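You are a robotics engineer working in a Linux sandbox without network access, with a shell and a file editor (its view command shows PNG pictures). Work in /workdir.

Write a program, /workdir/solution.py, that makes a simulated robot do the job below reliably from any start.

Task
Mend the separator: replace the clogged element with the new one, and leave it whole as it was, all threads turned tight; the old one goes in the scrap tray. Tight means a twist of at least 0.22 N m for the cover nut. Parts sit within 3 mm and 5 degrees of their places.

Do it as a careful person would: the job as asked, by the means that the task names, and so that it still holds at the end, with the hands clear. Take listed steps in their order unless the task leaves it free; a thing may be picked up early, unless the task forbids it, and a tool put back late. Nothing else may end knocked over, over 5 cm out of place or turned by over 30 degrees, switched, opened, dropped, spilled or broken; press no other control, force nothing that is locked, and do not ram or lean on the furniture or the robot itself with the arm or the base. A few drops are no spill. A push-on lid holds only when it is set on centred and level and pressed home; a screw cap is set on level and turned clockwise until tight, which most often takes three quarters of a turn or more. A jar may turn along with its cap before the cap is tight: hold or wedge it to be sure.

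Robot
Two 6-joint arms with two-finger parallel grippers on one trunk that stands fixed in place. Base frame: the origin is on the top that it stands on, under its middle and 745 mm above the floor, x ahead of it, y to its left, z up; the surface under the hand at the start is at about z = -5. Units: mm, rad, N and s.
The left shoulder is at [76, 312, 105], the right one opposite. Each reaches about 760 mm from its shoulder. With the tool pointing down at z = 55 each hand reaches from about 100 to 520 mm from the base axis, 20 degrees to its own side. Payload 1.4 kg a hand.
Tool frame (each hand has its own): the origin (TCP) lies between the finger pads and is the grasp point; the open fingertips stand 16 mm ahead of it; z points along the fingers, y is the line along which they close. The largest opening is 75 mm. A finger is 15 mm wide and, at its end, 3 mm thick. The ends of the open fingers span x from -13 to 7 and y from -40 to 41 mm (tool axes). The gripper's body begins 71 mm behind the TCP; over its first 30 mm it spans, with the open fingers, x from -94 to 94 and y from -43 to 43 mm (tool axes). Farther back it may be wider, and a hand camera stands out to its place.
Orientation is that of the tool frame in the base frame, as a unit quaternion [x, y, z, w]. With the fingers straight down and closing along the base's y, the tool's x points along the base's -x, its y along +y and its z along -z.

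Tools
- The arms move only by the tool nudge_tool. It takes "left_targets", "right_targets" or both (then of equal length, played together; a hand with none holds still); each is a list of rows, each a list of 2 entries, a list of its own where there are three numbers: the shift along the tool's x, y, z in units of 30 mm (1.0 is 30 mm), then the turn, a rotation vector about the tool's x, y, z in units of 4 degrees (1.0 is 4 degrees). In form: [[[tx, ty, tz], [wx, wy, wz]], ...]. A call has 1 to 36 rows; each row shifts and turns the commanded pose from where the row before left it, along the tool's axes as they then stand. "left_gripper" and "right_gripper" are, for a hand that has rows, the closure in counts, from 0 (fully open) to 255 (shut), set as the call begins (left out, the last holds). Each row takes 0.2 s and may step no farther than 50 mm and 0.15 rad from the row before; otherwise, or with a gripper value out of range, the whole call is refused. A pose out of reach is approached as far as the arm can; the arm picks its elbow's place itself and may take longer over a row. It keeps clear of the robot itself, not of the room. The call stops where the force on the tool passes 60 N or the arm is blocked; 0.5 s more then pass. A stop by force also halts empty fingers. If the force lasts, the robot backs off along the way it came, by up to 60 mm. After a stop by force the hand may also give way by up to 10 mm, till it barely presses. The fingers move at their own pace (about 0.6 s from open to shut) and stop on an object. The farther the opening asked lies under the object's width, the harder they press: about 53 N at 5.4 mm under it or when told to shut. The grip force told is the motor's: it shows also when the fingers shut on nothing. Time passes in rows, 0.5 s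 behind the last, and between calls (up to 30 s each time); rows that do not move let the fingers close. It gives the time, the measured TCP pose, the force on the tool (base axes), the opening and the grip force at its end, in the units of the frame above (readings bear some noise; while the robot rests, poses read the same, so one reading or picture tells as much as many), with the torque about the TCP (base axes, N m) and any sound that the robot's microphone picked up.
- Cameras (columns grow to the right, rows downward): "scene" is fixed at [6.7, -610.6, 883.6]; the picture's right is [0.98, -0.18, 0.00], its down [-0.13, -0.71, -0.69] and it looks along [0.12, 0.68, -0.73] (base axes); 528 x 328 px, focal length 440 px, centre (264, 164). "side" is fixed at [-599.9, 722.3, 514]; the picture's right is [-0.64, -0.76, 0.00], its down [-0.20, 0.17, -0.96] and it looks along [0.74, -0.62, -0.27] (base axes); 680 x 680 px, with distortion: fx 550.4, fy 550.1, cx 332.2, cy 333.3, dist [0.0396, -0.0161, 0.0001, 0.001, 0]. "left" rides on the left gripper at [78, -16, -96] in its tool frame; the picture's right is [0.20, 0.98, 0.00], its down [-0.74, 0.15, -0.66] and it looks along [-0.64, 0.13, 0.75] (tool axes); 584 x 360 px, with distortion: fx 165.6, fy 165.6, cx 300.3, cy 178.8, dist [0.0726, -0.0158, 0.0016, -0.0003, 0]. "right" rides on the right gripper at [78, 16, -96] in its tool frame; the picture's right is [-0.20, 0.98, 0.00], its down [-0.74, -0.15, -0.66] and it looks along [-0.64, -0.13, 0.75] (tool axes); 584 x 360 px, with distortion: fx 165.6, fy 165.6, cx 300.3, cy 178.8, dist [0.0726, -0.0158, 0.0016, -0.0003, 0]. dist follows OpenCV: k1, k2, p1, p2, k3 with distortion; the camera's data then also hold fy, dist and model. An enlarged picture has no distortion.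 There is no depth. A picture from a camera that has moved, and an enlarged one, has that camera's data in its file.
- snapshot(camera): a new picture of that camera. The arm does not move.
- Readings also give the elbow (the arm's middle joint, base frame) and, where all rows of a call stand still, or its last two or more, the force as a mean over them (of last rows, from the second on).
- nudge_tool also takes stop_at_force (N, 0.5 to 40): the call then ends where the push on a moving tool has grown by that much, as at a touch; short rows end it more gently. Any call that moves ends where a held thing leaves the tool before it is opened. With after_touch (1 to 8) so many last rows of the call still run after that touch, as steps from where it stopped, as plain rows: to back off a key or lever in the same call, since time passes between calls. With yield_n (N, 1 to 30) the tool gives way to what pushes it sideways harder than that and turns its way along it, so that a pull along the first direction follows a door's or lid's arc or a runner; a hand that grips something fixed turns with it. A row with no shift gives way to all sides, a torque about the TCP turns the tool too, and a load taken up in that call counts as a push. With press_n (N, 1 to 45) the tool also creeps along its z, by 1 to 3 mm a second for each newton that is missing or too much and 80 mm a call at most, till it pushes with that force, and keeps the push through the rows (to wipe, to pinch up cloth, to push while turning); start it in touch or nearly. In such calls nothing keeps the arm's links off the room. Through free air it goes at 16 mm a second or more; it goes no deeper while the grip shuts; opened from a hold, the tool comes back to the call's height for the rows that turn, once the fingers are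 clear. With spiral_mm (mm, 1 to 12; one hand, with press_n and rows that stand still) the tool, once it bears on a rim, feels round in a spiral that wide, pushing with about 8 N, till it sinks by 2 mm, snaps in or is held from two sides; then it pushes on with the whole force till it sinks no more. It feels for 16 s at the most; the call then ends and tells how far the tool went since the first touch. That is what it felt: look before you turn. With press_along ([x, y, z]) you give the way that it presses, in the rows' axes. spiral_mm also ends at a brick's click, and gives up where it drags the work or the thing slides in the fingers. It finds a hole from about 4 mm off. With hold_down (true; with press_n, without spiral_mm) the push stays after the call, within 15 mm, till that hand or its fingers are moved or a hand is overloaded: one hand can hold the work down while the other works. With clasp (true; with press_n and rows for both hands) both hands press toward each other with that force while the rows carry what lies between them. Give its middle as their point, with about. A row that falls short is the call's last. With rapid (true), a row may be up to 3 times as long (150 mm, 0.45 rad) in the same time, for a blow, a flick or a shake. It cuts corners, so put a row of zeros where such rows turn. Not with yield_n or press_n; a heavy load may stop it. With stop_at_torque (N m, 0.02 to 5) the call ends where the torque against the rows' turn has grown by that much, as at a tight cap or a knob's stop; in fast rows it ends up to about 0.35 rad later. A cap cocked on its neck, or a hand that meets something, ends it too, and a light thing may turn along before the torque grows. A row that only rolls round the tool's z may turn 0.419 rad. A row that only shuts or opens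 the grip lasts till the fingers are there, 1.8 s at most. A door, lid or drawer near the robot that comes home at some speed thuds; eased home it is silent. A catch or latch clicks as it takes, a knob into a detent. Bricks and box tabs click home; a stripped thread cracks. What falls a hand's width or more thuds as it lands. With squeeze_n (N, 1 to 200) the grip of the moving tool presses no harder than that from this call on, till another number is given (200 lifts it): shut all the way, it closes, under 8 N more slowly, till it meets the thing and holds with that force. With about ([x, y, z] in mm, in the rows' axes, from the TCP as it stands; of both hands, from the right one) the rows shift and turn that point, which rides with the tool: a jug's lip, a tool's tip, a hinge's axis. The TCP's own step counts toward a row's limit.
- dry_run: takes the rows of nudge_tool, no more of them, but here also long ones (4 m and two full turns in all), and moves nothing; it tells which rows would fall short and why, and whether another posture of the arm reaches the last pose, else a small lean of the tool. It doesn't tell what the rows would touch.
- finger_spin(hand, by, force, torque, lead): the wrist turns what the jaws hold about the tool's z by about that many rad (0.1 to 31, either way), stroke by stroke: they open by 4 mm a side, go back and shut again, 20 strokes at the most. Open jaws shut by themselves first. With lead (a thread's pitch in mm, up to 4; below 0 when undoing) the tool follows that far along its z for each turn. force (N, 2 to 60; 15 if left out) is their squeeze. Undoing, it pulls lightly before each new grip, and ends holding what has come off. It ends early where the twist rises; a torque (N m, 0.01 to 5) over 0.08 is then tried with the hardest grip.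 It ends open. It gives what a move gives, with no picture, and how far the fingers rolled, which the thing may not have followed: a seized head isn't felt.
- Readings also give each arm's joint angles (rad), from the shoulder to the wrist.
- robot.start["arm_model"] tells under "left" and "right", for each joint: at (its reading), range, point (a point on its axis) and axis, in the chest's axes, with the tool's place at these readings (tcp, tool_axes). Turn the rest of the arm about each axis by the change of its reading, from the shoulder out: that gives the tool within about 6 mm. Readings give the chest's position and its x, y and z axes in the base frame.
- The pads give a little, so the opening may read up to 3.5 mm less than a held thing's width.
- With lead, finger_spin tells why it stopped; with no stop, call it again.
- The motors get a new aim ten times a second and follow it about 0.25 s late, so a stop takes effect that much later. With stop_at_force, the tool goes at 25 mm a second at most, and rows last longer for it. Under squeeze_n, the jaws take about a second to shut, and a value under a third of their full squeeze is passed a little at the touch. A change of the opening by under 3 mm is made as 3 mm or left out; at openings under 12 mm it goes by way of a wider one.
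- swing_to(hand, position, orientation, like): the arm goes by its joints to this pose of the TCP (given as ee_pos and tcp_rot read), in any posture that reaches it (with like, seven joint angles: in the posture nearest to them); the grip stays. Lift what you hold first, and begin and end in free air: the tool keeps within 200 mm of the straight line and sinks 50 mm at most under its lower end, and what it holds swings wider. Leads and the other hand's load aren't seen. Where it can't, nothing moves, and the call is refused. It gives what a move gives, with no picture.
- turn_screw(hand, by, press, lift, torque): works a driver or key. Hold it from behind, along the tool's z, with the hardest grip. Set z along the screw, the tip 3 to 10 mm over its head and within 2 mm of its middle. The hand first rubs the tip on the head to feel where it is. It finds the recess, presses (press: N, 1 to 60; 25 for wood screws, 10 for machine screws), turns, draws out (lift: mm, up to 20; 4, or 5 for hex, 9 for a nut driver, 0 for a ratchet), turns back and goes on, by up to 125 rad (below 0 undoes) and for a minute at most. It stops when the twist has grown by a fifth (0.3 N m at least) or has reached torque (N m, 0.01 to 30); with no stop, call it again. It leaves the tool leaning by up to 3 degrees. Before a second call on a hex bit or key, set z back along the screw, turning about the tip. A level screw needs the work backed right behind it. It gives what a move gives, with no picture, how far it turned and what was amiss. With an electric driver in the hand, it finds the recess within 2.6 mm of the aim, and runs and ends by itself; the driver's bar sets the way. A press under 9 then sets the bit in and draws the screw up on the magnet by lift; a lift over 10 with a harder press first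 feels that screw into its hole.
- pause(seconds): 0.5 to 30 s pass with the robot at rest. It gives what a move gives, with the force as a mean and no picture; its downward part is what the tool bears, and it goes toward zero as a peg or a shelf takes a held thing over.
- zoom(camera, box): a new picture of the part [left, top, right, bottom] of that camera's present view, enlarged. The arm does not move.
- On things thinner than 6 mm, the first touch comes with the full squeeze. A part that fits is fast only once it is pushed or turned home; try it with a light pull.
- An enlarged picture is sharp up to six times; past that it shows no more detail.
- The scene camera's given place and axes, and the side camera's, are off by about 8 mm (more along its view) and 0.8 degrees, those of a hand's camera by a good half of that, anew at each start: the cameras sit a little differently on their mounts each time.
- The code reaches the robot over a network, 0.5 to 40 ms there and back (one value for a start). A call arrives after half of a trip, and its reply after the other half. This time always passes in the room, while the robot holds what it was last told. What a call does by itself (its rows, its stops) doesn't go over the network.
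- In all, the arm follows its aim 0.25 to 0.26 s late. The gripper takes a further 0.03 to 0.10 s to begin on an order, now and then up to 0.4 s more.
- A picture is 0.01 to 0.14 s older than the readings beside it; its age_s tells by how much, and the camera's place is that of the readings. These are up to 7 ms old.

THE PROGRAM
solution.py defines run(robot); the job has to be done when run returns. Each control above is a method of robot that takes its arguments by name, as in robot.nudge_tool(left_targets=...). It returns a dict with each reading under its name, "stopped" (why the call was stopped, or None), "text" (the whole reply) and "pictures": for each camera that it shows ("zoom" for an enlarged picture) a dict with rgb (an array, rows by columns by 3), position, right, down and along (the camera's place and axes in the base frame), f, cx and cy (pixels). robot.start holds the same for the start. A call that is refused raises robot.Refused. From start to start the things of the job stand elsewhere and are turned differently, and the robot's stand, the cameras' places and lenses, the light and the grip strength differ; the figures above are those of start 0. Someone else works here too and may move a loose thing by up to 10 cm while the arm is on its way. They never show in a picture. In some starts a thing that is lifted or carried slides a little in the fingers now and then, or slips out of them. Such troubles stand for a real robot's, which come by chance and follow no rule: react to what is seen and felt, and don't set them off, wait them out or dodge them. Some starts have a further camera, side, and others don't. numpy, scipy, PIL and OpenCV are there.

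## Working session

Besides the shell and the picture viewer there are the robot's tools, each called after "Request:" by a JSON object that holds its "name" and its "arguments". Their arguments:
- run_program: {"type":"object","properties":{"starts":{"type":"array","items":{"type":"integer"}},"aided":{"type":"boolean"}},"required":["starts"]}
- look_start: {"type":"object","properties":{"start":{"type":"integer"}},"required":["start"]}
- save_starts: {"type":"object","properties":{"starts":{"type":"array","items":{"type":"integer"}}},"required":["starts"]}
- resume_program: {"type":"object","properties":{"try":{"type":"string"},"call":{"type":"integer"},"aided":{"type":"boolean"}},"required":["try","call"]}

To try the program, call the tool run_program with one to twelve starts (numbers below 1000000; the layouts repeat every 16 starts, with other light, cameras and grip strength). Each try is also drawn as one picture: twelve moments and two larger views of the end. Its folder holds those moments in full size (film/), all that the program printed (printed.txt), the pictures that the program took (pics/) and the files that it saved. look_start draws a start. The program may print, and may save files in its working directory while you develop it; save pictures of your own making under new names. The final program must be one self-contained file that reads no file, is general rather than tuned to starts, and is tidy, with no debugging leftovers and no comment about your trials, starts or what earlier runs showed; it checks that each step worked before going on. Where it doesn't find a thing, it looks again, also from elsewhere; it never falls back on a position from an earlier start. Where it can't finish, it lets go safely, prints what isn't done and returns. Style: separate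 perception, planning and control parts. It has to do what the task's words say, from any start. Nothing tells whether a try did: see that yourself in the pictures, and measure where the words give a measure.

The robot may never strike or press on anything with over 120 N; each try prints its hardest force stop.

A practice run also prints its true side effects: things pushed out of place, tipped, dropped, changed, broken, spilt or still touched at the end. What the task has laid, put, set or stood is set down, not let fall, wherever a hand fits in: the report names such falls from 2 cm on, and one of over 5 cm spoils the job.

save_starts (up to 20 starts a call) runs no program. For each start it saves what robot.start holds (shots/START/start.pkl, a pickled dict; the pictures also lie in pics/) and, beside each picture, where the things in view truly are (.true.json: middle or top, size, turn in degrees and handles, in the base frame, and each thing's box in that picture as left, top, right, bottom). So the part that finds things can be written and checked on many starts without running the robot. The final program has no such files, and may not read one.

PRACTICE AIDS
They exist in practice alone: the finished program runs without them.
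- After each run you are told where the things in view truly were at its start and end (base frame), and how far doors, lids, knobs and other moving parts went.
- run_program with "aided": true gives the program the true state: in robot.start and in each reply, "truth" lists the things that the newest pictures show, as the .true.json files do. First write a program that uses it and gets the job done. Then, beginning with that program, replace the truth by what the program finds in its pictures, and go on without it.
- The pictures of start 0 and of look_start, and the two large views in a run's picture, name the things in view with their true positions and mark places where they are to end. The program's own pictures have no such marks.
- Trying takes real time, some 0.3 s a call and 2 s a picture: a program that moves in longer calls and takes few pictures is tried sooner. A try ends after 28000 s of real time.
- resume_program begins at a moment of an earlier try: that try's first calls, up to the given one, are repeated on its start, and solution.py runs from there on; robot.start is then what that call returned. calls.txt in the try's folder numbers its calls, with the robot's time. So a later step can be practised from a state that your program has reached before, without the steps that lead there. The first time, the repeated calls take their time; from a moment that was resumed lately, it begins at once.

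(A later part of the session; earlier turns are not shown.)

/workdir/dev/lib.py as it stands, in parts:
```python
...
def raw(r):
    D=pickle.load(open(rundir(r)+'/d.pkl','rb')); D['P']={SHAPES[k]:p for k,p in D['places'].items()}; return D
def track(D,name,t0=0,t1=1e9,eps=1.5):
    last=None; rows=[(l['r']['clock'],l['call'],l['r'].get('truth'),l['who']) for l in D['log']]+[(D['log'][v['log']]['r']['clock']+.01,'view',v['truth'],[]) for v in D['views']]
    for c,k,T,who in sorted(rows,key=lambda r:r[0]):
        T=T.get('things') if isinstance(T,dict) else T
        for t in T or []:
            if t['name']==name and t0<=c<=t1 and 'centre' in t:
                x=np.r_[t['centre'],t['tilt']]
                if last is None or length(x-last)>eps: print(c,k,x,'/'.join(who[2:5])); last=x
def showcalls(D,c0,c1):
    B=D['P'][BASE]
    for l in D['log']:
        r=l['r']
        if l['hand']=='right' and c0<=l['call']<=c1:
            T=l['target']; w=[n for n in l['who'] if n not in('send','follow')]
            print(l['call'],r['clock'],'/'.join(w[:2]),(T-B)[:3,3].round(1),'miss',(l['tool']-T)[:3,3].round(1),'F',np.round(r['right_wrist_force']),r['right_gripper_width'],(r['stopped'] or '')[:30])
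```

Request:
{"name": "run_program", "arguments": {"starts": [400,401,402,404,405,406,407,408,12,13], "aided": true}}

```text
start 400: the program ran to its end; ended at 2413 s after 939 calls; force stops 0; side effects: none; picture: runs/036_start400/film.png
truly, at the start (base frame, mm): new element middle [28.0, -112.0, 36.0], turned 161.0 degrees; filter cover middle [127.0, 111.0, 94.0], turned -83.0 degrees; cover nut middle [127.0, 111.0, 164.0], turned -174.0 degrees; clogged element middle [127.0, 111.0, 79.0], turned -83.0 degrees; scrap top [187.0, -123.0, -1.0], turned -83.0 degrees; scrap tray middle [187.0, -123.0, 12.0], turned -83.0 degrees; leaflet middle [394.0, 237.0, 127.0], turned -68.0 degrees; click torque wrench handle middle [783.0, -220.0, 290.0], turned to -0.0 degrees (shut 0.0, open 8.0)
truly, at the end (base frame, mm): new element middle [127.0, 111.0, 79.0], turned -178.0 degrees; filter cover middle [205.0, 260.0, 37.0], turned -55.0 degrees; cover nut middle [388.0, -94.0, 7.0], turned -122.0 degrees; clogged element middle [190.0, -119.0, 40.0], turned -145.0 degrees; scrap top [187.0, -123.0, -1.0], turned -83.0 degrees; leaflet middle [397.0, 240.0, 127.0], turned -68.0 degrees
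truly, parts that move: click torque wrench handle turns from 0 (shut) to 8 (open) degrees: -0 at the start, -0 to -0 on the way, -0 at the end; torque wrench head turns from -1 (shut) to 4 (open) degrees: 0 at the start, 0 to 0 on the way, 0 at the end
Setback: SABOTAGE at [273.  54. 207.]
Setback: no way to move the filter cover
Setback: no way to move the filter cover
Setback: no way to move the filter cover
Setback: no way to move the filter cover
Setback: no way to move the filter cover
Setback: no way to move the filter cover
Not done: the filter cover is not in its place; the cover nut is not in its place; the nut is not tight

start 401: the program ran to its end; ended at 4918 s after 1509 calls; force stops 0; side effects: none; picture: runs/036_start401/film.png
truly, at the start (base frame, mm): new element middle [37.0, -106.0, 33.0], turned 125.0 degrees; filter cover middle [181.0, 64.0, 91.0], turned -90.0 degrees; cover nut middle [181.0, 64.0, 159.0], turned -90.0 degrees; clogged element middle [181.0, 64.0, 76.0], turned -90.0 degrees; scrap top [212.0, -176.0, -4.0], turned -90.0 degrees; scrap tray middle [212.0, -176.0, 9.0], turned -90.0 degrees; leaflet middle [456.0, 87.0, 124.0], turned -85.0 degrees; click torque wrench handle middle [793.0, -343.0, 287.0], turned to -0.0 degrees (shut 0.0, open 8.0)
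truly, at the end (base frame, mm): new element middle [37.0, -106.0, 33.0], turned 125.0 degrees; filter cover middle [322.0, 605.0, 34.0], turned -13.0 degrees; cover nut middle [414.0, -256.0, 4.0], turned -100.0 degrees; clogged element middle [181.0, 65.0, 76.0], turned -96.0 degrees; scrap top [212.0, -176.0, -4.0], turned -90.0 degrees
truly, parts that move: click torque wrench handle turns from 0 (shut) to 8 (open) degrees: -0 at the start, -0 to -0 on the way, -0 at the end; torque wrench head turns from -1 (shut) to 4 (open) degrees: 0 at the start, 0 to 0 on the way, 0 at the end
Setback: SABOTAGE at [211. 235. 281.]
Setback: the filter cover is not to be found
Setback: the filter cover is not where it should be
Setback: the filter cover is not to be found
Setback: the filter cover is not to be found
Setback: the filter cover is not to be found
Not done: the clogged element is not in its place; the new element is not in its place; the filter cover is not in its place; the cover nut is not in its place; the nut is not tight

start 402: the program ran to its end; ended at 791 s after 480 calls; force stops 0; side effects: none; picture: runs/036_start402/film.png
truly, at the start (base frame, mm): new element middle [186.0, -398.0, 35.0], turned 110.0 degrees; filter cover middle [236.0, -196.0, 93.0], turned -47.0 degrees; cover nut middle [236.0, -196.0, 162.0], turned 144.0 degrees; clogged element middle [236.0, -196.0, 78.0], turned -47.0 degrees; scrap top [422.0, -350.0, -2.0], turned -47.0 degrees; scrap tray middle [422.0, -350.0, 12.0], turned -47.0 degrees; leaflet middle [335.0, 66.0, 127.0], turned -39.0 degrees; steel spacer bar middle [800.0, 430.0, 160.0], turned 133.0 degrees
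truly, at the end (base frame, mm): new element middle [236.0, -195.0, 78.0], turned -153.0 degrees; filter cover middle [235.0, -195.0, 93.0], turned -152.0 degrees; cover nut middle [149.0, -21.0, 6.0], turned 43.0 degrees; clogged element middle [426.0, -353.0, 39.0], turned -25.0 degrees; scrap top [421.0, -352.0, -2.0], turned -46.0 degrees; leaflet middle [335.0, 67.0, 127.0], turned -39.0 degrees; scrap tray middle [421.0, -352.0, 12.0], turned -46.0 degrees
truly, parts that move: torque wrench head turns from -1 (shut) to 4 (open) degrees: 0 at the start, 0 to 0 on the way, 0 at the end; click torque wrench handle turns from 0 (shut) to 8 (open) degrees: -0 at the start, -0 to -0 on the way, -0 at the end
Setback: SABOTAGE at [ 493. -199.  243.]
Not done: the cover nut is not in its place; the nut is not tight

start 404: the program ran to its end; ended at 912 s after 574 calls; force stops 0; side effects: none; picture: runs/036_start404/film.png
truly, at the start (base frame, mm): new element middle [63.0, -80.0, 38.0], turned -96.0 degrees; filter cover middle [182.0, 98.0, 96.0], turned -94.0 degrees; cover nut middle [182.0, 98.0, 165.0], turned -171.0 degrees; clogged element middle [182.0, 98.0, 81.0], turned -94.0 degrees; scrap top [193.0, -143.0, 1.0], turned -94.0 degrees; leaflet middle [489.0, 79.0, 129.0], turned -89.0 degrees; scrap tray middle [193.0, -143.0, 14.0], turned -94.0 degrees; click torque wrench handle middle [758.0, -358.0, 292.0], turned to -0.0 degrees (shut 0.0, open 8.0)
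truly, at the end (base frame, mm): new element middle [183.0, 98.0, 81.0], turned -131.0 degrees; filter cover middle [182.0, 99.0, 96.0], turned -72.0 degrees; cover nut middle [414.0, -267.0, 9.0], turned 167.0 degrees; clogged element middle [196.0, -140.0, 42.0], turned -157.0 degrees; scrap top [193.0, -143.0, 1.0], turned -94.0 degrees; scrap tray middle [193.0, -143.0, 14.0], turned -94.0 degrees; leaflet middle [489.0, 79.0, 129.0], turned -89.0 degrees
truly, parts that move: click torque wrench handle turns from 0 (shut) to 8 (open) degrees: -0 at the start, -0 to -0 on the way, -0 at the end; torque wrench head turns from -1 (shut) to 4 (open) degrees: 0 at the start, 0 to 0 on the way, 0 at the end
Setback: stopped in row 1 (right hand): the held thing left the tool; the commanded pose is now the measured one
Setback: SABOTAGE at [164.  94. 318.]
Not done: the cover nut is not in its place; the nut is not tight

start 405: the program ran to its end; ended at 1896 s after 941 calls; force stops 0; side effects: none; picture: runs/036_start405/film.png
truly, at the start (base frame, mm): new element middle [63.0, -151.0, 41.0], turned -11.0 degrees; filter cover middle [178.0, 53.0, 99.0], turned -86.0 degrees; cover nut middle [178.0, 53.0, 168.0], turned 97.0 degrees; clogged element middle [178.0, 53.0, 84.0], turned -86.0 degrees; scrap top [223.0, -185.0, 4.0], turned -86.0 degrees; scrap tray middle [223.0, -185.0, 17.0], turned -86.0 degrees; leaflet middle [391.0, 144.0, 133.0], turned -87.0 degrees; click torque wrench handle middle [813.0, -318.0, 295.0], turned to -0.0 degrees (shut 0.0, open 8.0)
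truly, at the end (base frame, mm): new element middle [178.0, 53.0, 84.0], turned 14.0 degrees; filter cover middle [178.0, 53.0, 99.0], turned 39.0 degrees; cover nut middle [400.0, -148.0, 12.0], turned -106.0 degrees; clogged element middle [224.0, -185.0, 45.0], turned 168.0 degrees; scrap top [223.0, -185.0, 4.0], turned -86.0 degrees; leaflet middle [397.0, 145.0, 133.0], turned -88.0 degrees; scrap tray middle [223.0, -185.0, 17.0], turned -86.0 degrees
truly, parts that move: click torque wrench handle turns from 0 (shut) to 8 (open) degrees: -0 at the start, -0 to -0 on the way, -0 at the end; torque wrench head turns from -1 (shut) to 4 (open) degrees: 0 at the start, 0 to 0 on the way, 0 at the end
Setback: SABOTAGE at [181. 230. 177.]
Setback: SABOTAGE at [175.  60. 315.]
Setback: the filter cover is not where it should be
Setback: the filter cover is not where it should be
Not done: the cover nut is not in its place; the nut is not tight

start 406: the program ran to its end; ended at 857 s after 576 calls; force stops 0; side effects: none; picture: runs/036_start406/film.png
truly, at the start (base frame, mm): new element middle [63.0, -140.0, 37.0], turned 92.0 degrees; filter cover middle [142.0, 41.0, 95.0], turned -79.0 degrees; cover nut middle [142.0, 41.0, 164.0], turned 17.0 degrees; clogged element middle [142.0, 41.0, 80.0], turned -79.0 degrees; scrap top [217.0, -189.0, 0.0], turned -79.0 degrees; scrap tray middle [217.0, -189.0, 14.0], turned -79.0 degrees; leaflet middle [388.0, 128.0, 129.0], turned -73.0 degrees
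truly, at the end (base frame, mm): new element middle [142.0, 42.0, 80.0], turned 119.0 degrees; filter cover middle [142.0, 40.0, 95.0], turned -157.0 degrees; cover nut middle [412.0, -220.0, 8.0], turned -62.0 degrees; clogged element middle [221.0, -188.0, 41.0], turned -91.0 degrees; scrap top [217.0, -189.0, 0.0], turned -79.0 degrees; leaflet middle [395.0, 129.0, 129.0], turned -74.0 degrees; scrap tray middle [217.0, -189.0, 14.0], turned -79.0 degrees
truly, parts that move: click torque wrench handle turns from 0 (shut) to 8 (open) degrees: -0 at the start, -0 to -0 on the way, -0 at the end; torque wrench head turns from -1 (shut) to 4 (open) degrees: 0 at the start, 0 to 0 on the way, 0 at the end
Setback: SABOTAGE at [130. 157. 284.]
Setback: the filter cover does not go home
Setback: no way to put the filter cover there
Setback: no way to put the filter cover there
Setback: no way to put the filter cover there
Setback: no way to put the filter cover there
Not done: the filter cover is not in its place; the cover nut is not in its place; the nut is not tight

start 407: the program ran to its end; ended at 5046 s after 1592 calls; force stops 0; side effects: ff cover on the floor; picture: runs/036_start407/film.png
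truly, at the start (base frame, mm): new element middle [49.0, -132.0, 39.0], turned -135.0 degrees; filter cover middle [198.0, 85.0, 97.0], turned -95.0 degrees; cover nut middle [198.0, 85.0, 168.0], turned -155.0 degrees; clogged element middle [198.0, 85.0, 82.0], turned -95.0 degrees; scrap top [206.0, -156.0, 2.0], turned -95.0 degrees; leaflet middle [434.0, 96.0, 131.0], turned -93.0 degrees; scrap tray middle [206.0, -156.0, 16.0], turned -95.0 degrees; click torque wrench handle middle [767.0, -380.0, 293.0], turned to -0.0 degrees (shut 0.0, open 8.0)
truly, at the end (base frame, mm): new element middle [49.0, -132.0, 39.0], turned -135.0 degrees; filter cover middle [-172.0, 1120.0, -700.0], turned -59.0 degrees; cover nut middle [394.0, -244.0, 10.0], turned -121.0 degrees; clogged element middle [198.0, 85.0, 82.0], turned -95.0 degrees
truly, parts that move: click torque wrench handle turns from 0 (shut) to 8 (open) degrees: -0 at the start, -0 to -0 on the way, -0 at the end; torque wrench head turns from -1 (shut) to 4 (open) degrees: 0 at the start, 0 to 0 on the way, 0 at the end
Setback: SABOTAGE at [236. 169. 308.]
Setback: the filter cover is not to be found
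Setback: the filter cover is not to be found
Setback: the filter cover is not to be found
Setback: the filter cover is not to be found
Setback: the filter cover is not to be found
Not done: the clogged element is not in its place; the new element is not in its place; the filter cover is not in its place; the cover nut is not in its place; the nut is not tight

start 408: the program ran to its end; ended at 1449 s after 675 calls; force stops 0; side effects: none; picture: runs/036_start408/film.png
truly, at the start (base frame, mm): new element middle [46.0, -148.0, 37.0], turned 124.0 degrees; filter cover middle [178.0, -41.0, 95.0], turned -78.0 degrees; cover nut middle [178.0, -41.0, 165.0], turned 56.0 degrees; clogged element middle [178.0, -41.0, 80.0], turned -78.0 degrees; scrap top [255.0, -270.0, 0.0], turned -78.0 degrees; scrap tray middle [255.0, -270.0, 14.0], turned -78.0 degrees; leaflet middle [452.0, 132.0, 129.0], turned -70.0 degrees
truly, at the end (base frame, mm): new element middle [178.0, -41.0, 80.0], turned 130.0 degrees; filter cover middle [178.0, -41.0, 95.0], turned 135.0 degrees; cover nut middle [421.0, -202.0, 8.0], turned -156.0 degrees; clogged element middle [259.0, -269.0, 41.0], turned -130.0 degrees; scrap top [255.0, -270.0, 0.0], turned -78.0 degrees; scrap tray middle [255.0, -270.0, 14.0], turned -78.0 degrees; leaflet middle [452.0, 132.0, 129.0], turned -70.0 degrees
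truly, parts that move: torque wrench head turns from -1 (shut) to 4 (open) degrees: 0 at the start, 0 to 0 on the way, 0 at the end; click torque wrench handle turns from 0 (shut) to 8 (open) degrees: -0 at the start, -0 to -0 on the way, -0 at the end
Setback: SABOTAGE at [210. 179. 274.]
Not done: the cover nut is not in its place; the nut is not tight

start 12: the program ran to its end; ended at 4827 s after 1661 calls; force stops 0; side effects: ff cover on the floor; picture: runs/036_start12/film.png
truly, at the start (base frame, mm): new element middle [-1.0, -112.0, 37.0], turned 100.0 degrees; filter cover middle [196.0, 76.0, 95.0], turned -98.0 degrees; cover nut middle [196.0, 76.0, 166.0], turned -120.0 degrees; clogged element middle [196.0, 76.0, 80.0], turned -98.0 degrees; scrap top [194.0, -166.0, 0.0], turned -98.0 degrees; leaflet middle [468.0, 61.0, 128.0], turned -107.0 degrees; scrap tray middle [194.0, -166.0, 13.0], turned -98.0 degrees; click torque wrench handle middle [746.0, -413.0, 291.0], turned to -0.0 degrees (shut 0.0, open 8.0); torque wrench head middle [779.0, -168.0, 291.0], turned to 0.0 degrees (shut -1.0, open 4.0)
truly, at the end (base frame, mm): new element middle [197.0, 76.0, 80.0], turned 98.0 degrees; filter cover middle [1061.0, -2822.0, -702.0], turned -43.0 degrees; cover nut middle [410.0, -234.0, 8.0], turned -132.0 degrees; clogged element middle [197.0, -163.0, 41.0], turned -161.0 degrees; scrap top [194.0, -166.0, 0.0], turned -98.0 degrees
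truly, parts that move: click torque wrench handle turns from 0 (shut) to 8 (open) degrees: -0 at the start, -0 to -0 on the way, -0 at the end; torque wrench head turns from -1 (shut) to 4 (open) degrees: 0 at the start, 0 to 0 on the way, 0 at the end
Setback: SABOTAGE at [214. 246. 172.]
Setback: SABOTAGE at [216.  95. 341.]
Setback: the filter cover is not to be found
Setback: the filter cover is not where it should be
Setback: the filter cover is not to be found
Setback: the filter cover is not to be found
Setback: the filter cover is not to be found
Not done: the filter cover is not in its place; the cover nut is not in its place; the nut is not tight

start 13: the program ran to its end; ended at 1654 s after 711 calls; force stops 0; side effects: none; picture: runs/036_start13/film.png
truly, at the start (base frame, mm): new element middle [25.0, -95.0, 40.0], turned 99.0 degrees; filter cover middle [166.0, -26.0, 98.0], turned -82.0 degrees; cover nut middle [166.0, -26.0, 168.0], turned -111.0 degrees; clogged element middle [166.0, -26.0, 83.0], turned -82.0 degrees; scrap top [231.0, -258.0, 3.0], turned -82.0 degrees; scrap tray middle [231.0, -258.0, 17.0], turned -82.0 degrees; leaflet middle [428.0, 103.0, 132.0], turned -86.0 degrees
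truly, at the end (base frame, mm): new element middle [166.0, -25.0, 83.0], turned 87.0 degrees; filter cover middle [278.0, 124.0, 41.0], turned -122.0 degrees; cover nut middle [415.0, -195.0, 11.0], turned -66.0 degrees; clogged element middle [233.0, -258.0, 44.0], turned -179.0 degrees; scrap top [231.0, -258.0, 3.0], turned -82.0 degrees; leaflet middle [431.0, 102.0, 132.0], turned -87.0 degrees; scrap tray middle [231.0, -258.0, 17.0], turned -82.0 degrees
truly, parts that move: click torque wrench handle turns from 0 (shut) to 8 (open) degrees: -0 at the start, -0 to -0 on the way, -0 at the end; torque wrench head turns from -1 (shut) to 4 (open) degrees: 0 at the start, 0 to 0 on the way, 0 at the end
Setback: SABOTAGE at [192. 184. 178.]
Setback: no way to move the filter cover
Setback: no way to move the filter cover
Setback: no way to move the filter cover
Setback: no way to move the filter cover
Setback: no way to move the filter cover
Setback: no way to move the filter cover
Not done: the filter cover is not in its place; the cover nut is not in its place; the nut is not tight
```

```bash
cd /workdir; for s in 400 401 402 404 405 406 407 408 12 13; do echo == $s; grep -E "TRUE filter|TROUBLE" runs/036_start$s/note.txt | grep -v "None" | cut -c1-170 | sed "s/\['.*'\([a-z_]*\)', '\([a-z_]*\)', '\([a-z_]*\)', '\([a-z_]*\)'\]/\1 \2 \3 \4/" | head -9; done
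```

```text
== 400
TROUBLE SABOTAGE at [273.  54. 207.] call 203 carry travel sweep follow
TRUE filter cover [126. 110. 243.] [205. 260.  37.] tilt 90 425.1
TROUBLE no free way for the arm call 259 leads tour travel path
TROUBLE no free way for the arm call 301 leads tour travel path
TROUBLE no free way for the arm call 436 leads tour travel path
TROUBLE no free way for the arm call 476 leads tour travel path
TROUBLE no way to move the filter cover call 684 perform perform move fetch
TROUBLE no way to move the filter cover call 748 perform perform move fetch
TROUBLE no way to move the filter cover call 795 perform perform move fetch
== 401
TROUBLE SABOTAGE at [211. 235. 281.] call 202 carry travel sweep follow
TRUE filter cover [180.  63. 240.] [322. 605.  34.] tilt 90 464.9
TROUBLE no free way for the arm call 262 leads tour travel path
TROUBLE no free way for the arm call 302 leads tour travel path
TROUBLE no free way for the arm call 433 leads tour travel path
TROUBLE no free way for the arm call 479 leads tour travel path
TROUBLE the filter cover is not to be found call 510 work recover recover find
TROUBLE no free way for the arm call 569 leads tour travel path
TROUBLE no free way for the arm call 611 leads tour travel path
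== 402
TROUBLE SABOTAGE at [ 493. -199.  243.] call 211 carry travel sweep follow
TRUE filter cover [ 235. -197.  241.] [ 408. -157.   36.] tilt 90 453.8
TRUE filter cover [ 236. -196.  120.] [ 235. -195.   93.] tilt 0 788.2
== 404
TRUE filter cover [320.  24. 105.] [322.  23.  53.] tilt 0 416.1
TROUBLE stopped in row 1 (right hand): the held thing left the tool; the commanded pose is now the measured one call 231 ['lift', 'glide', 'follow', 'follow', 'send', 'co
TROUBLE SABOTAGE at [164.  94. 318.] call 448 carry travel sweep follow
TRUE filter cover [322.  24.  98.] [181.  99. 129.] tilt 12 735.1
TRUE filter cover [182.  97. 120.] [182.  99.  96.] tilt 0 909.3
== 405
TROUBLE SABOTAGE at [181. 230. 177.] call 204 carry travel sweep follow
TRUE filter cover [178.  51. 245.] [245. 289.  42.] tilt 90 442.9
TRUE filter cover [245. 289.  42.] [254. 287.  42.] tilt 90 739.0
TRUE filter cover [217. 206. 107.] [213. 204.  56.] tilt 0 739.0
TROUBLE SABOTAGE at [175.  60. 315.] call 562 carry travel sweep follow
TRUE filter cover [213. 204. 104.] [263. 237.  42.] tilt 90 1020.3
TROUBLE no free way for the arm call 616 leads tour travel path
TRUE filter cover [263. 237.  42.] [235. 222.  42.] tilt 90 1366.8
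TROUBLE the filter cover is not where it should be call 686 fetch take check sight
== 406
TRUE filter cover [169. 216. 106.] [170. 216.  52.] tilt 0 465.6
TROUBLE SABOTAGE at [130. 157. 284.] call 411 carry travel sweep follow
TRUE filter cover [169. 216. 102.] [218. 128.  38.] tilt 90 605.9
TROUBLE the filter cover does not go home call 536 perform perform move mount
TROUBLE no way to put the filter cover there call 549 free_hand put carry carry
TROUBLE no way to put the filter cover there call 550 free_hand put carry carry
TROUBLE no way to put the filter cover there call 551 free_hand put carry carry
TROUBLE no way to put the filter cover there call 552 free_hand put carry carry
== 407
TROUBLE SABOTAGE at [236. 169. 308.] call 188 carry travel sweep follow
TRUE filter cover [196.  86. 245.] [-172. 1120. -700.] tilt 90 393.8
TROUBLE no free way for the arm call 246 leads tour travel path
TROUBLE no free way for the arm call 299 leads tour travel path
TROUBLE no free way for the arm call 438 leads tour travel path
TROUBLE no free way for the arm call 482 leads tour travel path
TROUBLE the filter cover is not to be found call 511 work recover recover find
TROUBLE no free way for the arm call 577 leads tour travel path
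TROUBLE no free way for the arm call 623 leads tour travel path
== 408
TROUBLE SABOTAGE at [210. 179. 274.] call 182 carry travel sweep follow
TRUE filter cover [177. -42. 245.] [ 28. 137.  38.] tilt 90 408.2
TROUBLE no free way for the arm call 237 leads tour travel path
TROUBLE no free way for the arm call 276 leads tour travel path
TROUBLE no free way for the arm call 408 leads tour travel path
TRUE filter cover [177. -42. 119.] [178. -41.  95.] tilt 0 1446.8
== 12
TROUBLE SABOTAGE at [214. 246. 172.] call 178 carry travel sweep follow
TRUE filter cover [195.  74. 243.] [169. 350.  38.] tilt 90 379.2
TRUE filter cover [323. 247. 107.] [321. 245.  52.] tilt 0 691.8
TROUBLE SABOTAGE at [216.  95. 341.] call 545 carry travel sweep follow
TRUE filter cover [321. 245. 100.] [ 1061. -2822.  -702.] tilt 90 996.7
TROUBLE no free way for the arm call 600 leads tour travel path
TROUBLE no free way for the arm call 647 leads tour travel path
TROUBLE no free way for the arm call 738 leads tour travel path
TROUBLE no free way for the arm call 777 leads tour travel path
== 13
TROUBLE SABOTAGE at [192. 184. 178.] call 192 carry travel sweep follow
TRUE filter cover [167. -27. 247.] [278. 124.  41.] tilt 90 426.0
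TROUBLE no way to move the filter cover call 473 perform perform move fetch
TROUBLE no way to move the filter cover call 521 perform perform move fetch
TROUBLE no way to move the filter cover call 568 perform perform move fetch
TROUBLE no way to move the filter cover call 610 perform perform move fetch
TROUBLE no way to move the filter cover call 660 perform perform move fetch
TROUBLE no way to move the filter cover call 710 perform perform move fetch
```

```bash
cd /workdir/dev && cat > t73.py <<'E'
from lib import *
D=raw('036_start406'); showcalls(D,505,552); track(D,'filter cover',770,860,2.5)
E
python t73.py | cut -c1-130; grep -B14 "does not go home" ../runs/036_start406/note.txt | cut -c1-130 | grep filter
```

```text
505 796.4 glide/mount [  5.9  -7.4 246. ] miss [ 0.1 -0.9  0.4] F [-5. -1. -5.] 33.8 
506 797.1 line/settle [  5.5  -6.8 246. ] miss [-0.3 -0.5  0.1] F [ 3.  2. -2.] 33.8 
508 798.5 line/settle [  4.   -6.7 245.9] miss [-0.1  0.1 -0.1] F [4. 1. 0.] 33.8 
510 800.0 glide/sinks [  3.9  -6.6 243.3] miss [-0.1 -0.6 -0.5] F [ 2.  1. -1.] 33.8 
511 800.7 glide/sinks [  3.9  -6.6 240.7] miss [-0.2 -0.1 -0.4] F [4. 1. 2.] 33.8 
512 801.5 glide/sinks [  3.8  -6.5 238.1] miss [-0.5  0.4  1.4] F [ 2. -2.  2.] 33.8 
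513 802.3 glide/sinks [  3.8  -6.4 235.5] miss [ 0.6  0.5 -0.5] F [-1. -1. -1.] 33.8 
514 803.0 glide/sinks [  3.7  -6.4 232.8] miss [ 1.  -0.1  0.5] F [4. 3. 2.] 33.8 
515 803.7 glide/sinks [  3.6  -6.3 230.2] miss [0.  0.3 0.1] F [ 2. -0.  1.] 33.8 
517 805.1 glide/mount [  3.8  -6.5 222. ] miss [ 0.1 -0.2  0.5] F [ 0. -1.  0.] 33.8 
518 806.0 glide/mount [  3.9  -6.7 213.9] miss [-1.  -0.  -1.4] F [7. 3. 1.] 33.8 
519 806.7 glide/mount [  4.1  -6.9 205.7] miss [ 0.1 -0.1  0.4] F [4. 3. 1.] 33.8 
520 807.4 glide/mount [  4.2  -7.1 197.5] miss [-0.6  0.7 -0.1] F [4. 2. 1.] 33.8 
521 808.1 line/settle [  3.9  -6.7 197.5] miss [-0.   0.3 -0.1] F [ 0. -1. -2.] 33.8 
523 809.5 line/settle [  2.6  -5.2 205. ] miss [1.4 0.3 2.3] F [6. 3. 1.] 33.8 
524 810.2 settle/centre [  2.6  -5.2 205. ] miss [-0.7  0.3  0.2] F [2. 0. 0.] 33.8 
526 811.6 glide/sinks [  2.4  -5.2 202.2] miss [-1.2 -1.  -1.8] F [-6. -4. -3.] 33.8 
527 812.5 glide/sinks [  2.2  -5.2 199.5] miss [ 0.7 -0.6 -1.3] F [2. 1. 2.] 33.8 
528 813.2 glide/sinks [  2.   -5.2 196.7] miss [ 0.4 -0.1 -0.3] F [ 1. -0.  0.] 33.8 
529 814.0 glide/sinks [  1.8  -5.1 194. ] miss [ 1.  -0.1 -0.8] F [-5. -2. -3.] 33.8 
530 814.7 glide/sinks [  1.6  -5.1 191.2] miss [0.1 1.  0.7] F [4. 0. 1.] 33.8 
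531 815.5 glide/sinks [  1.4  -5.1 188.5] miss [ 0.   0.7 -0.2] F [5. 2. 1.] 33.8 
533 816.9 glide/lower [  1.8  -5.6 182.3] miss [0.3 0.8 3.8] F [-2. -0. -1.] 33.8 
534 817.6 glide/lower [  2.2  -6.1 176.1] miss [-0.6  1.1  9.1] F [ 2. -3.  4.] 33.8 
535 818.3 glide/lower [  2.6  -6.6 170. ] miss [-0.4  0.5 14.2] F [ 2. -3.  6.] 33.8 
537 819.8 glide/back_off [  2.6  -6.6 181.5] miss [-0.2 -0.6  3.1] F [-0.  0. -7.] 33.8 
538 820.5 glide/back_off [  2.6  -6.6 193. ] miss [-0.7 -1.5  3.9] F [-0.  0. -4.] 33.8 
539 821.2 glide/back_off [  2.6  -6.6 204.6] miss [-0.4 -0.8  3.2] F [-2. -0. -5.] 33.8 
540 822.0 glide/back_off [  2.6  -6.6 216.1] miss [-0.3 -0.6  2.1] F [-1.  0. -3.] 33.8 
541 822.7 glide/back_off [  2.6  -6.6 227.6] miss [-0.6 -0.7  1.8] F [-4. -1. -6.] 33.8 
542 823.4 glide/back_off [  2.6  -6.6 239.2] miss [-0.3 -1.5  2.2] F [ 4.  2. -2.] 33.8 
543 824.1 glide/back_off [  2.6  -6.6 250.7] miss [-1.3 -1.2  1.9] F [ 1.  1. -5.] 33.8 
544 824.8 glide/back_off [  2.6  -6.6 262.3] miss [-1.2 -1.1  2.1] F [-1.  1. -4.] 33.8 
545 825.5 glide/back_off [  2.6  -6.6 273.8] miss [-1.6 -1.2  3.7] F [-3. -2. -5.] 33.8 
546 826.3 glide/back_off [  2.6  -6.6 285.4] miss [-1.6  0.1  2.5] F [-3. -2. -4.] 33.8 
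547 827.0 glide/back_off [  2.6  -6.6 296.9] miss [-1.1  0.2  2.4] F [-4. -2. -6.] 33.8 
548 827.7 glide/back_off [  2.6  -6.6 308.4] miss [-0.9  0.1  2.5] F [-2. -1. -4.] 33.8 
549 828.4 glide/back_off [  2.6  -6.6 320. ] miss [-0.5 -0.4  2.3] F [-2. -2. -4.] 33.8 
550 831.1 glide/back_off [  2.6  -6.6 320. ] miss [-0.6 -0.4  2.3] F [-1. -1. -3.] 33.8 
551 833.9 glide/back_off [  2.5  -6.6 320. ] miss [-0.6 -0.4  2.2] F [-2.  0. -2.] 33.8 
552 836.5 glide/back_off [  2.5  -6.7 320.1] miss [-0.6 -0.3  2.3] F [-2. -1. -3.] 33.8 
770.5 480 [218. 128.  38.  90.] follow/line/settle
775.7 486 [217. 128.  41.  90.] follow/glide/lift
776.5 487 [218. 129.  47.  90.] follow/glide/lift
777.2 488 [218. 129.  51.  90.] follow/glide/lift
777.9 489 [217. 128.  62.  90.] follow/glide/lift
778.6 490 [218. 128.  72.  90.] follow/glide/lift
779.4 491 [218. 127.  84.  90.] follow/glide/lift
780.1 492 [217. 129.  98.  90.] follow/glide/lift
780.8 493 [216. 128. 106.  90.] follow/glide/lift
783.8 496 [183. 136. 207.  99.] follow/sweep/travel
789.6 497 [127.  62. 281.  19.] follow/sweep/travel
791.4 498 [141.  41. 248.   0.] follow/sweep/travel
792.8 500 [141.  40. 235.   0.] follow/glide/mount
793.5 501 [141.  39. 227.   0.] follow/glide/mount
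794.2 502 [141.  40. 216.   0.] follow/glide/mount
795.0 503 [143.  41. 206.   0.] follow/glide/mount
795.7 504 [143.  40. 197.   1.] follow/glide/mount
796.4 505 [142.  39. 187.   0.] follow/glide/mount
800.0 510 [141.  40. 183.   0.] follow/glide/sinks
800.7 511 [141.  41. 180.   1.] follow/glide/sinks
802.3 513 [142.  41. 175.   0.] follow/glide/sinks
803.7 515 [141.  41. 171.   0.] follow/glide/sinks
805.1 517 [141.  41. 163.   0.] follow/glide/mount
806.0 518 [141.  41. 152.   0.] follow/glide/mount
806.7 519 [141.  41. 146.   1.] follow/glide/mount
807.4 520 [141.  41. 138.   1.] follow/glide/mount
809.5 523 [144.  44. 147.   3.] follow/line/settle
810.2 524 [142.  43. 145.   3.] follow/settle/centre
811.6 526 [141.  42. 141.   2.] follow/glide/sinks
812.5 527 [141.  43. 138.   2.] follow/glide/sinks
814.0 529 [141.  44. 133.   3.] follow/glide/sinks
815.5 531 [142.  45. 128.   3.] follow/glide/sinks
817.6 534 [141.  46. 126.   4.] follow/glide/lower
820.5 538 [140.  42. 137.   4.] follow/glide/back_off
821.2 539 [141.  43. 148.   4.] follow/glide/back_off
822.0 540 [141.  43. 158.   4.] follow/glide/back_off
822.7 541 [141.  43. 170.   4.] follow/glide/back_off
823.4 542 [140.  43. 182.   4.] follow/glide/back_off
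824.1 543 [141.  43. 193.   4.] follow/glide/back_off
824.8 544 [140.  43. 205.   4.] follow/glide/back_off
825.5 545 [140.  42. 218.   4.] follow/glide/back_off
826.3 546 [140.  43. 228.   4.] follow/glide/back_off
827.0 547 [140.  44. 240.   4.] follow/glide/back_off
827.7 548 [140.  43. 251.   4.] follow/glide/back_off
828.4 549 [140.  43. 263.   4.] follow/glide/back_off
839.4 553 [141.  44. 250.   3.] follow/glide/lower
840.1 554 [140.  43. 243.   3.] follow/glide/lower
840.8 555 [141.  43. 233.   3.] follow/glide/lower
841.5 556 [141.  43. 224.   3.] follow/glide/lower
842.2 557 [140.  42. 215.   3.] follow/glide/lower
843.0 558 [141.  42. 207.   3.] follow/glide/lower
843.7 559 [140.  43. 199.   3.] follow/glide/lower
844.4 560 [140.  43. 191.   4.] follow/glide/lower
845.1 561 [140.  43. 182.   4.] follow/glide/lower
845.9 562 [141.  44. 172.   3.] follow/glide/lower
846.6 563 [141.  43. 164.   3.] follow/glide/lower
847.3 564 [141.  43. 154.   3.] follow/glide/lower
848.1 565 [141.  43. 145.   3.] follow/glide/lower
848.8 566 [141.  44. 137.   3.] follow/glide/lower
849.6 567 [140.  44. 128.   3.] follow/glide/lower
850.3 568 [142.  45. 125.   4.] follow/glide/lower
854.0 572 [142.  40.  95.   0.] release/abandon/run
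125 filter  r [  1.5  -0.4 132.1] [-0.4  0.2] d [ 1.6 -0.4  0.1] s0.37 33.8 797.1
127 filter  r [  0.   -0.2 131.5] [-0.1  0.3] d [ 0.5 -0.4 -0.3] s0.38 33.8 798.5
129 filter  r [ -0.9   0.8 115.8] [0.1 0.1] d [-0.2  0.1 -0.3] s0.35 33.8 803.7
131 filter  r [-2.6 -2.7 75.5] [1.7 0.9] d [-2.4 -3.4 -7.4] s0.36 33.8 808.1
133 filter  r [ 0.3 -0.3 83.7] [-0.   0.4] d [ 0.8 -1.6  0.5] s0.42 33.8 810.2
135 filter  r [ 0.7  0.4 66.2] [-0.7  0.6] d [ 0.8 -0.9 -0.6] s0.46 33.8 815.5
137 filter  r [-0.5  3.5 63.4] [ 0.4 -1.8] d [ 0.3 -1.7  0.8] s0.41 33.8 818.3
TROUBLE the filter cover does not go home call 536 ['run', 'run', 'work', 'perform', 'perform', 'move', 'mount']
```

```bash
cd /workdir && cat mk.sh && wc -l parts/*
```

```text
cd /workdir; cat parts/*.py ${1:+dev/dbg.py dev/$1.py} > solution.py; python -m py_compile solution.py
   147 parts/10_geometry.py
   148 parts/20_robot.py
   182 parts/25_shapes.py
    93 parts/30_view.py
   183 parts/40_fit.py
   119 parts/45_calib.py
   106 parts/50_scene.py
   152 parts/60_plan.py
   147 parts/62_sites.py
   107 parts/64_planner.py
   179 parts/70_arm.py
   164 parts/75_observer.py
   207 parts/80_handler.py
   112 parts/85_nut.py
   129 parts/90_job.py
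  2175 total
```

```bash
cd /workdir && cat parts/90_job.py
```

```text
# =============================================================================
# The job
# =============================================================================

RAISED = np.array([0.0, -0.5, 0.0, -0.2, 0.0, 0.0])


class Job:
    """The right arm does the work. The left one stands aside, unless it has to fetch a part that has got away."""

    MOST_STEPS = 30

    def __init__(self, robot):
        self.scene, arms, handlers = Scene(), [Arm(robot, "right"), Arm(robot, "left")], []
        known_table = np.vstack([box((20, 100), (-400, 400), (0,)), prism(70, 0, 1, arms[0].tool[:3, 3])])
        for arm, idle in (arms, arms[::-1]):
            planner = Planner(arm.kinematics, idle.kinematics, self.scene, known_table)
            handlers.append(Handler(arm, self.scene, planner, Observer(arm, self.scene, planner)))
        self.worker, self.helper = handlers
        self.active = self.worker
        self.helper_has_joined = False
        self.part = NUT         # the part that was last worked on

    def raise_arms(self):
        for arm in (self.helper.arm, self.worker.arm):
            arm.sweep(arm.angles + [0, -0.3, -0.3, 0, 0, 0])
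            arm.swing(arm.kinematics.read.forward(np.r_[arm.motors[0], RAISED[1:]]))
            arm.take_up(arm.aim)
        self.helper.arm.sweep(sided("left", ASIDE))

    def call_on(self, handler):
        """Makes room for one arm by having the other stand aside."""
        if handler is not self.active:
            self.active.stand_aside()
            self.active = handler
            handler.arm.resync()
        if handler is self.helper and not self.helper_has_joined:
            handler.observer.join_in()
            self.helper_has_joined = True

    def find(self, part):
        for handler in (self.worker, self.helper):
            self.call_on(handler)
            if handler.observer.locate(part):
                return self.call_on(self.worker)
        raise Trouble(f"the {part.name} is not to be found")

    def fetch(self, part, goal):
        """The left arm brings a part to where the right one can take it on to the goal."""
        helper = self.helper
        self.call_on(helper)
        found = helper.observer.locate(part)
        route = found and helper.planner.relay(part, goal, helper.arm.may_reach, self.worker.planner)
        if not route:
            raise Trouble(f"no way to move the {part.name}")
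        helper.take(part, route.tool)
        helper.put(route.end)
        self.find(part)

    def move(self, part, goal):
        scene, worker = self.scene, self.worker
        if part is NUT and NUT in scene.stack():
            NutTurner(worker).unscrew()
        else:
            route = worker.planner.route(part, goal, worker.arm.may_reach)
            if not route:
                return self.fetch(part, goal)
            worker.take(part, route.tool)
            goal = route.end
        if scene.at_stud(goal):
            worker.mount()
        else:
            worker.put(goal)

    def perform(self, action, part):
        self.part, worker = part, self.worker
        if action == "tighten":
            NutTurner(worker).tighten()
            for shape in (TRAY, OLD):
                worker.observer.locate(shape)
        else:
            self.move(part, worker.planner.parking(part) if action == "park" else self.scene.home(part))
            if part is OLD and self.scene.is_home(OLD):
                worker.observer.check(TRAY)

    def recover(self):
        """Frees the hand, and looks afresh for the part in question and for all that stands loose."""
        self.active.free_hand()
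        self.find(self.part)
        for shape in (NEW, OLD, COVER, NUT, TRAY):
            in_doubt = shape not in self.scene.stack() or (shape is COVER and self.scene.thread == "jammed")
            if in_doubt and shape is not self.part:
                self.worker.observer.locate(shape)

    def work(self):
        """Does whatever the state of things calls for, till the separator is mended."""
        setbacks = 0
        for _ in range(self.MOST_STEPS):
            try:
                self.worker.planner.whim = self.helper.planner.whim = 6.0 * setbacks
                if setbacks:
                    self.recover()
                step = next_step(self.scene)
                if step is None:
                    return
                self.perform(*step)
                setbacks = 0
            except Trouble as trouble:
                print(f"Setback: {trouble}")
                setbacks += 1
                if setbacks > 5:
                    return

    def undone(self):
        astray = [part for part in (OLD, NEW, COVER, NUT) if not self.scene.is_home(part)]
        items = [f"the {part.name} is not in its place" for part in astray]
        return items if self.scene.thread == "tight" else items + ["the nut is not tight"]


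def run(robot):
    job = Job(robot)
    try:
        job.raise_arms()
        job.worker.observer.survey()
        job.work()
        job.active.abandon()
    except Trouble as trouble:
        print(f"Stopped: {trouble}")
    print("Not done: " + "; ".join(job.undone()) if job.undone() else "The separator is mended.")
```

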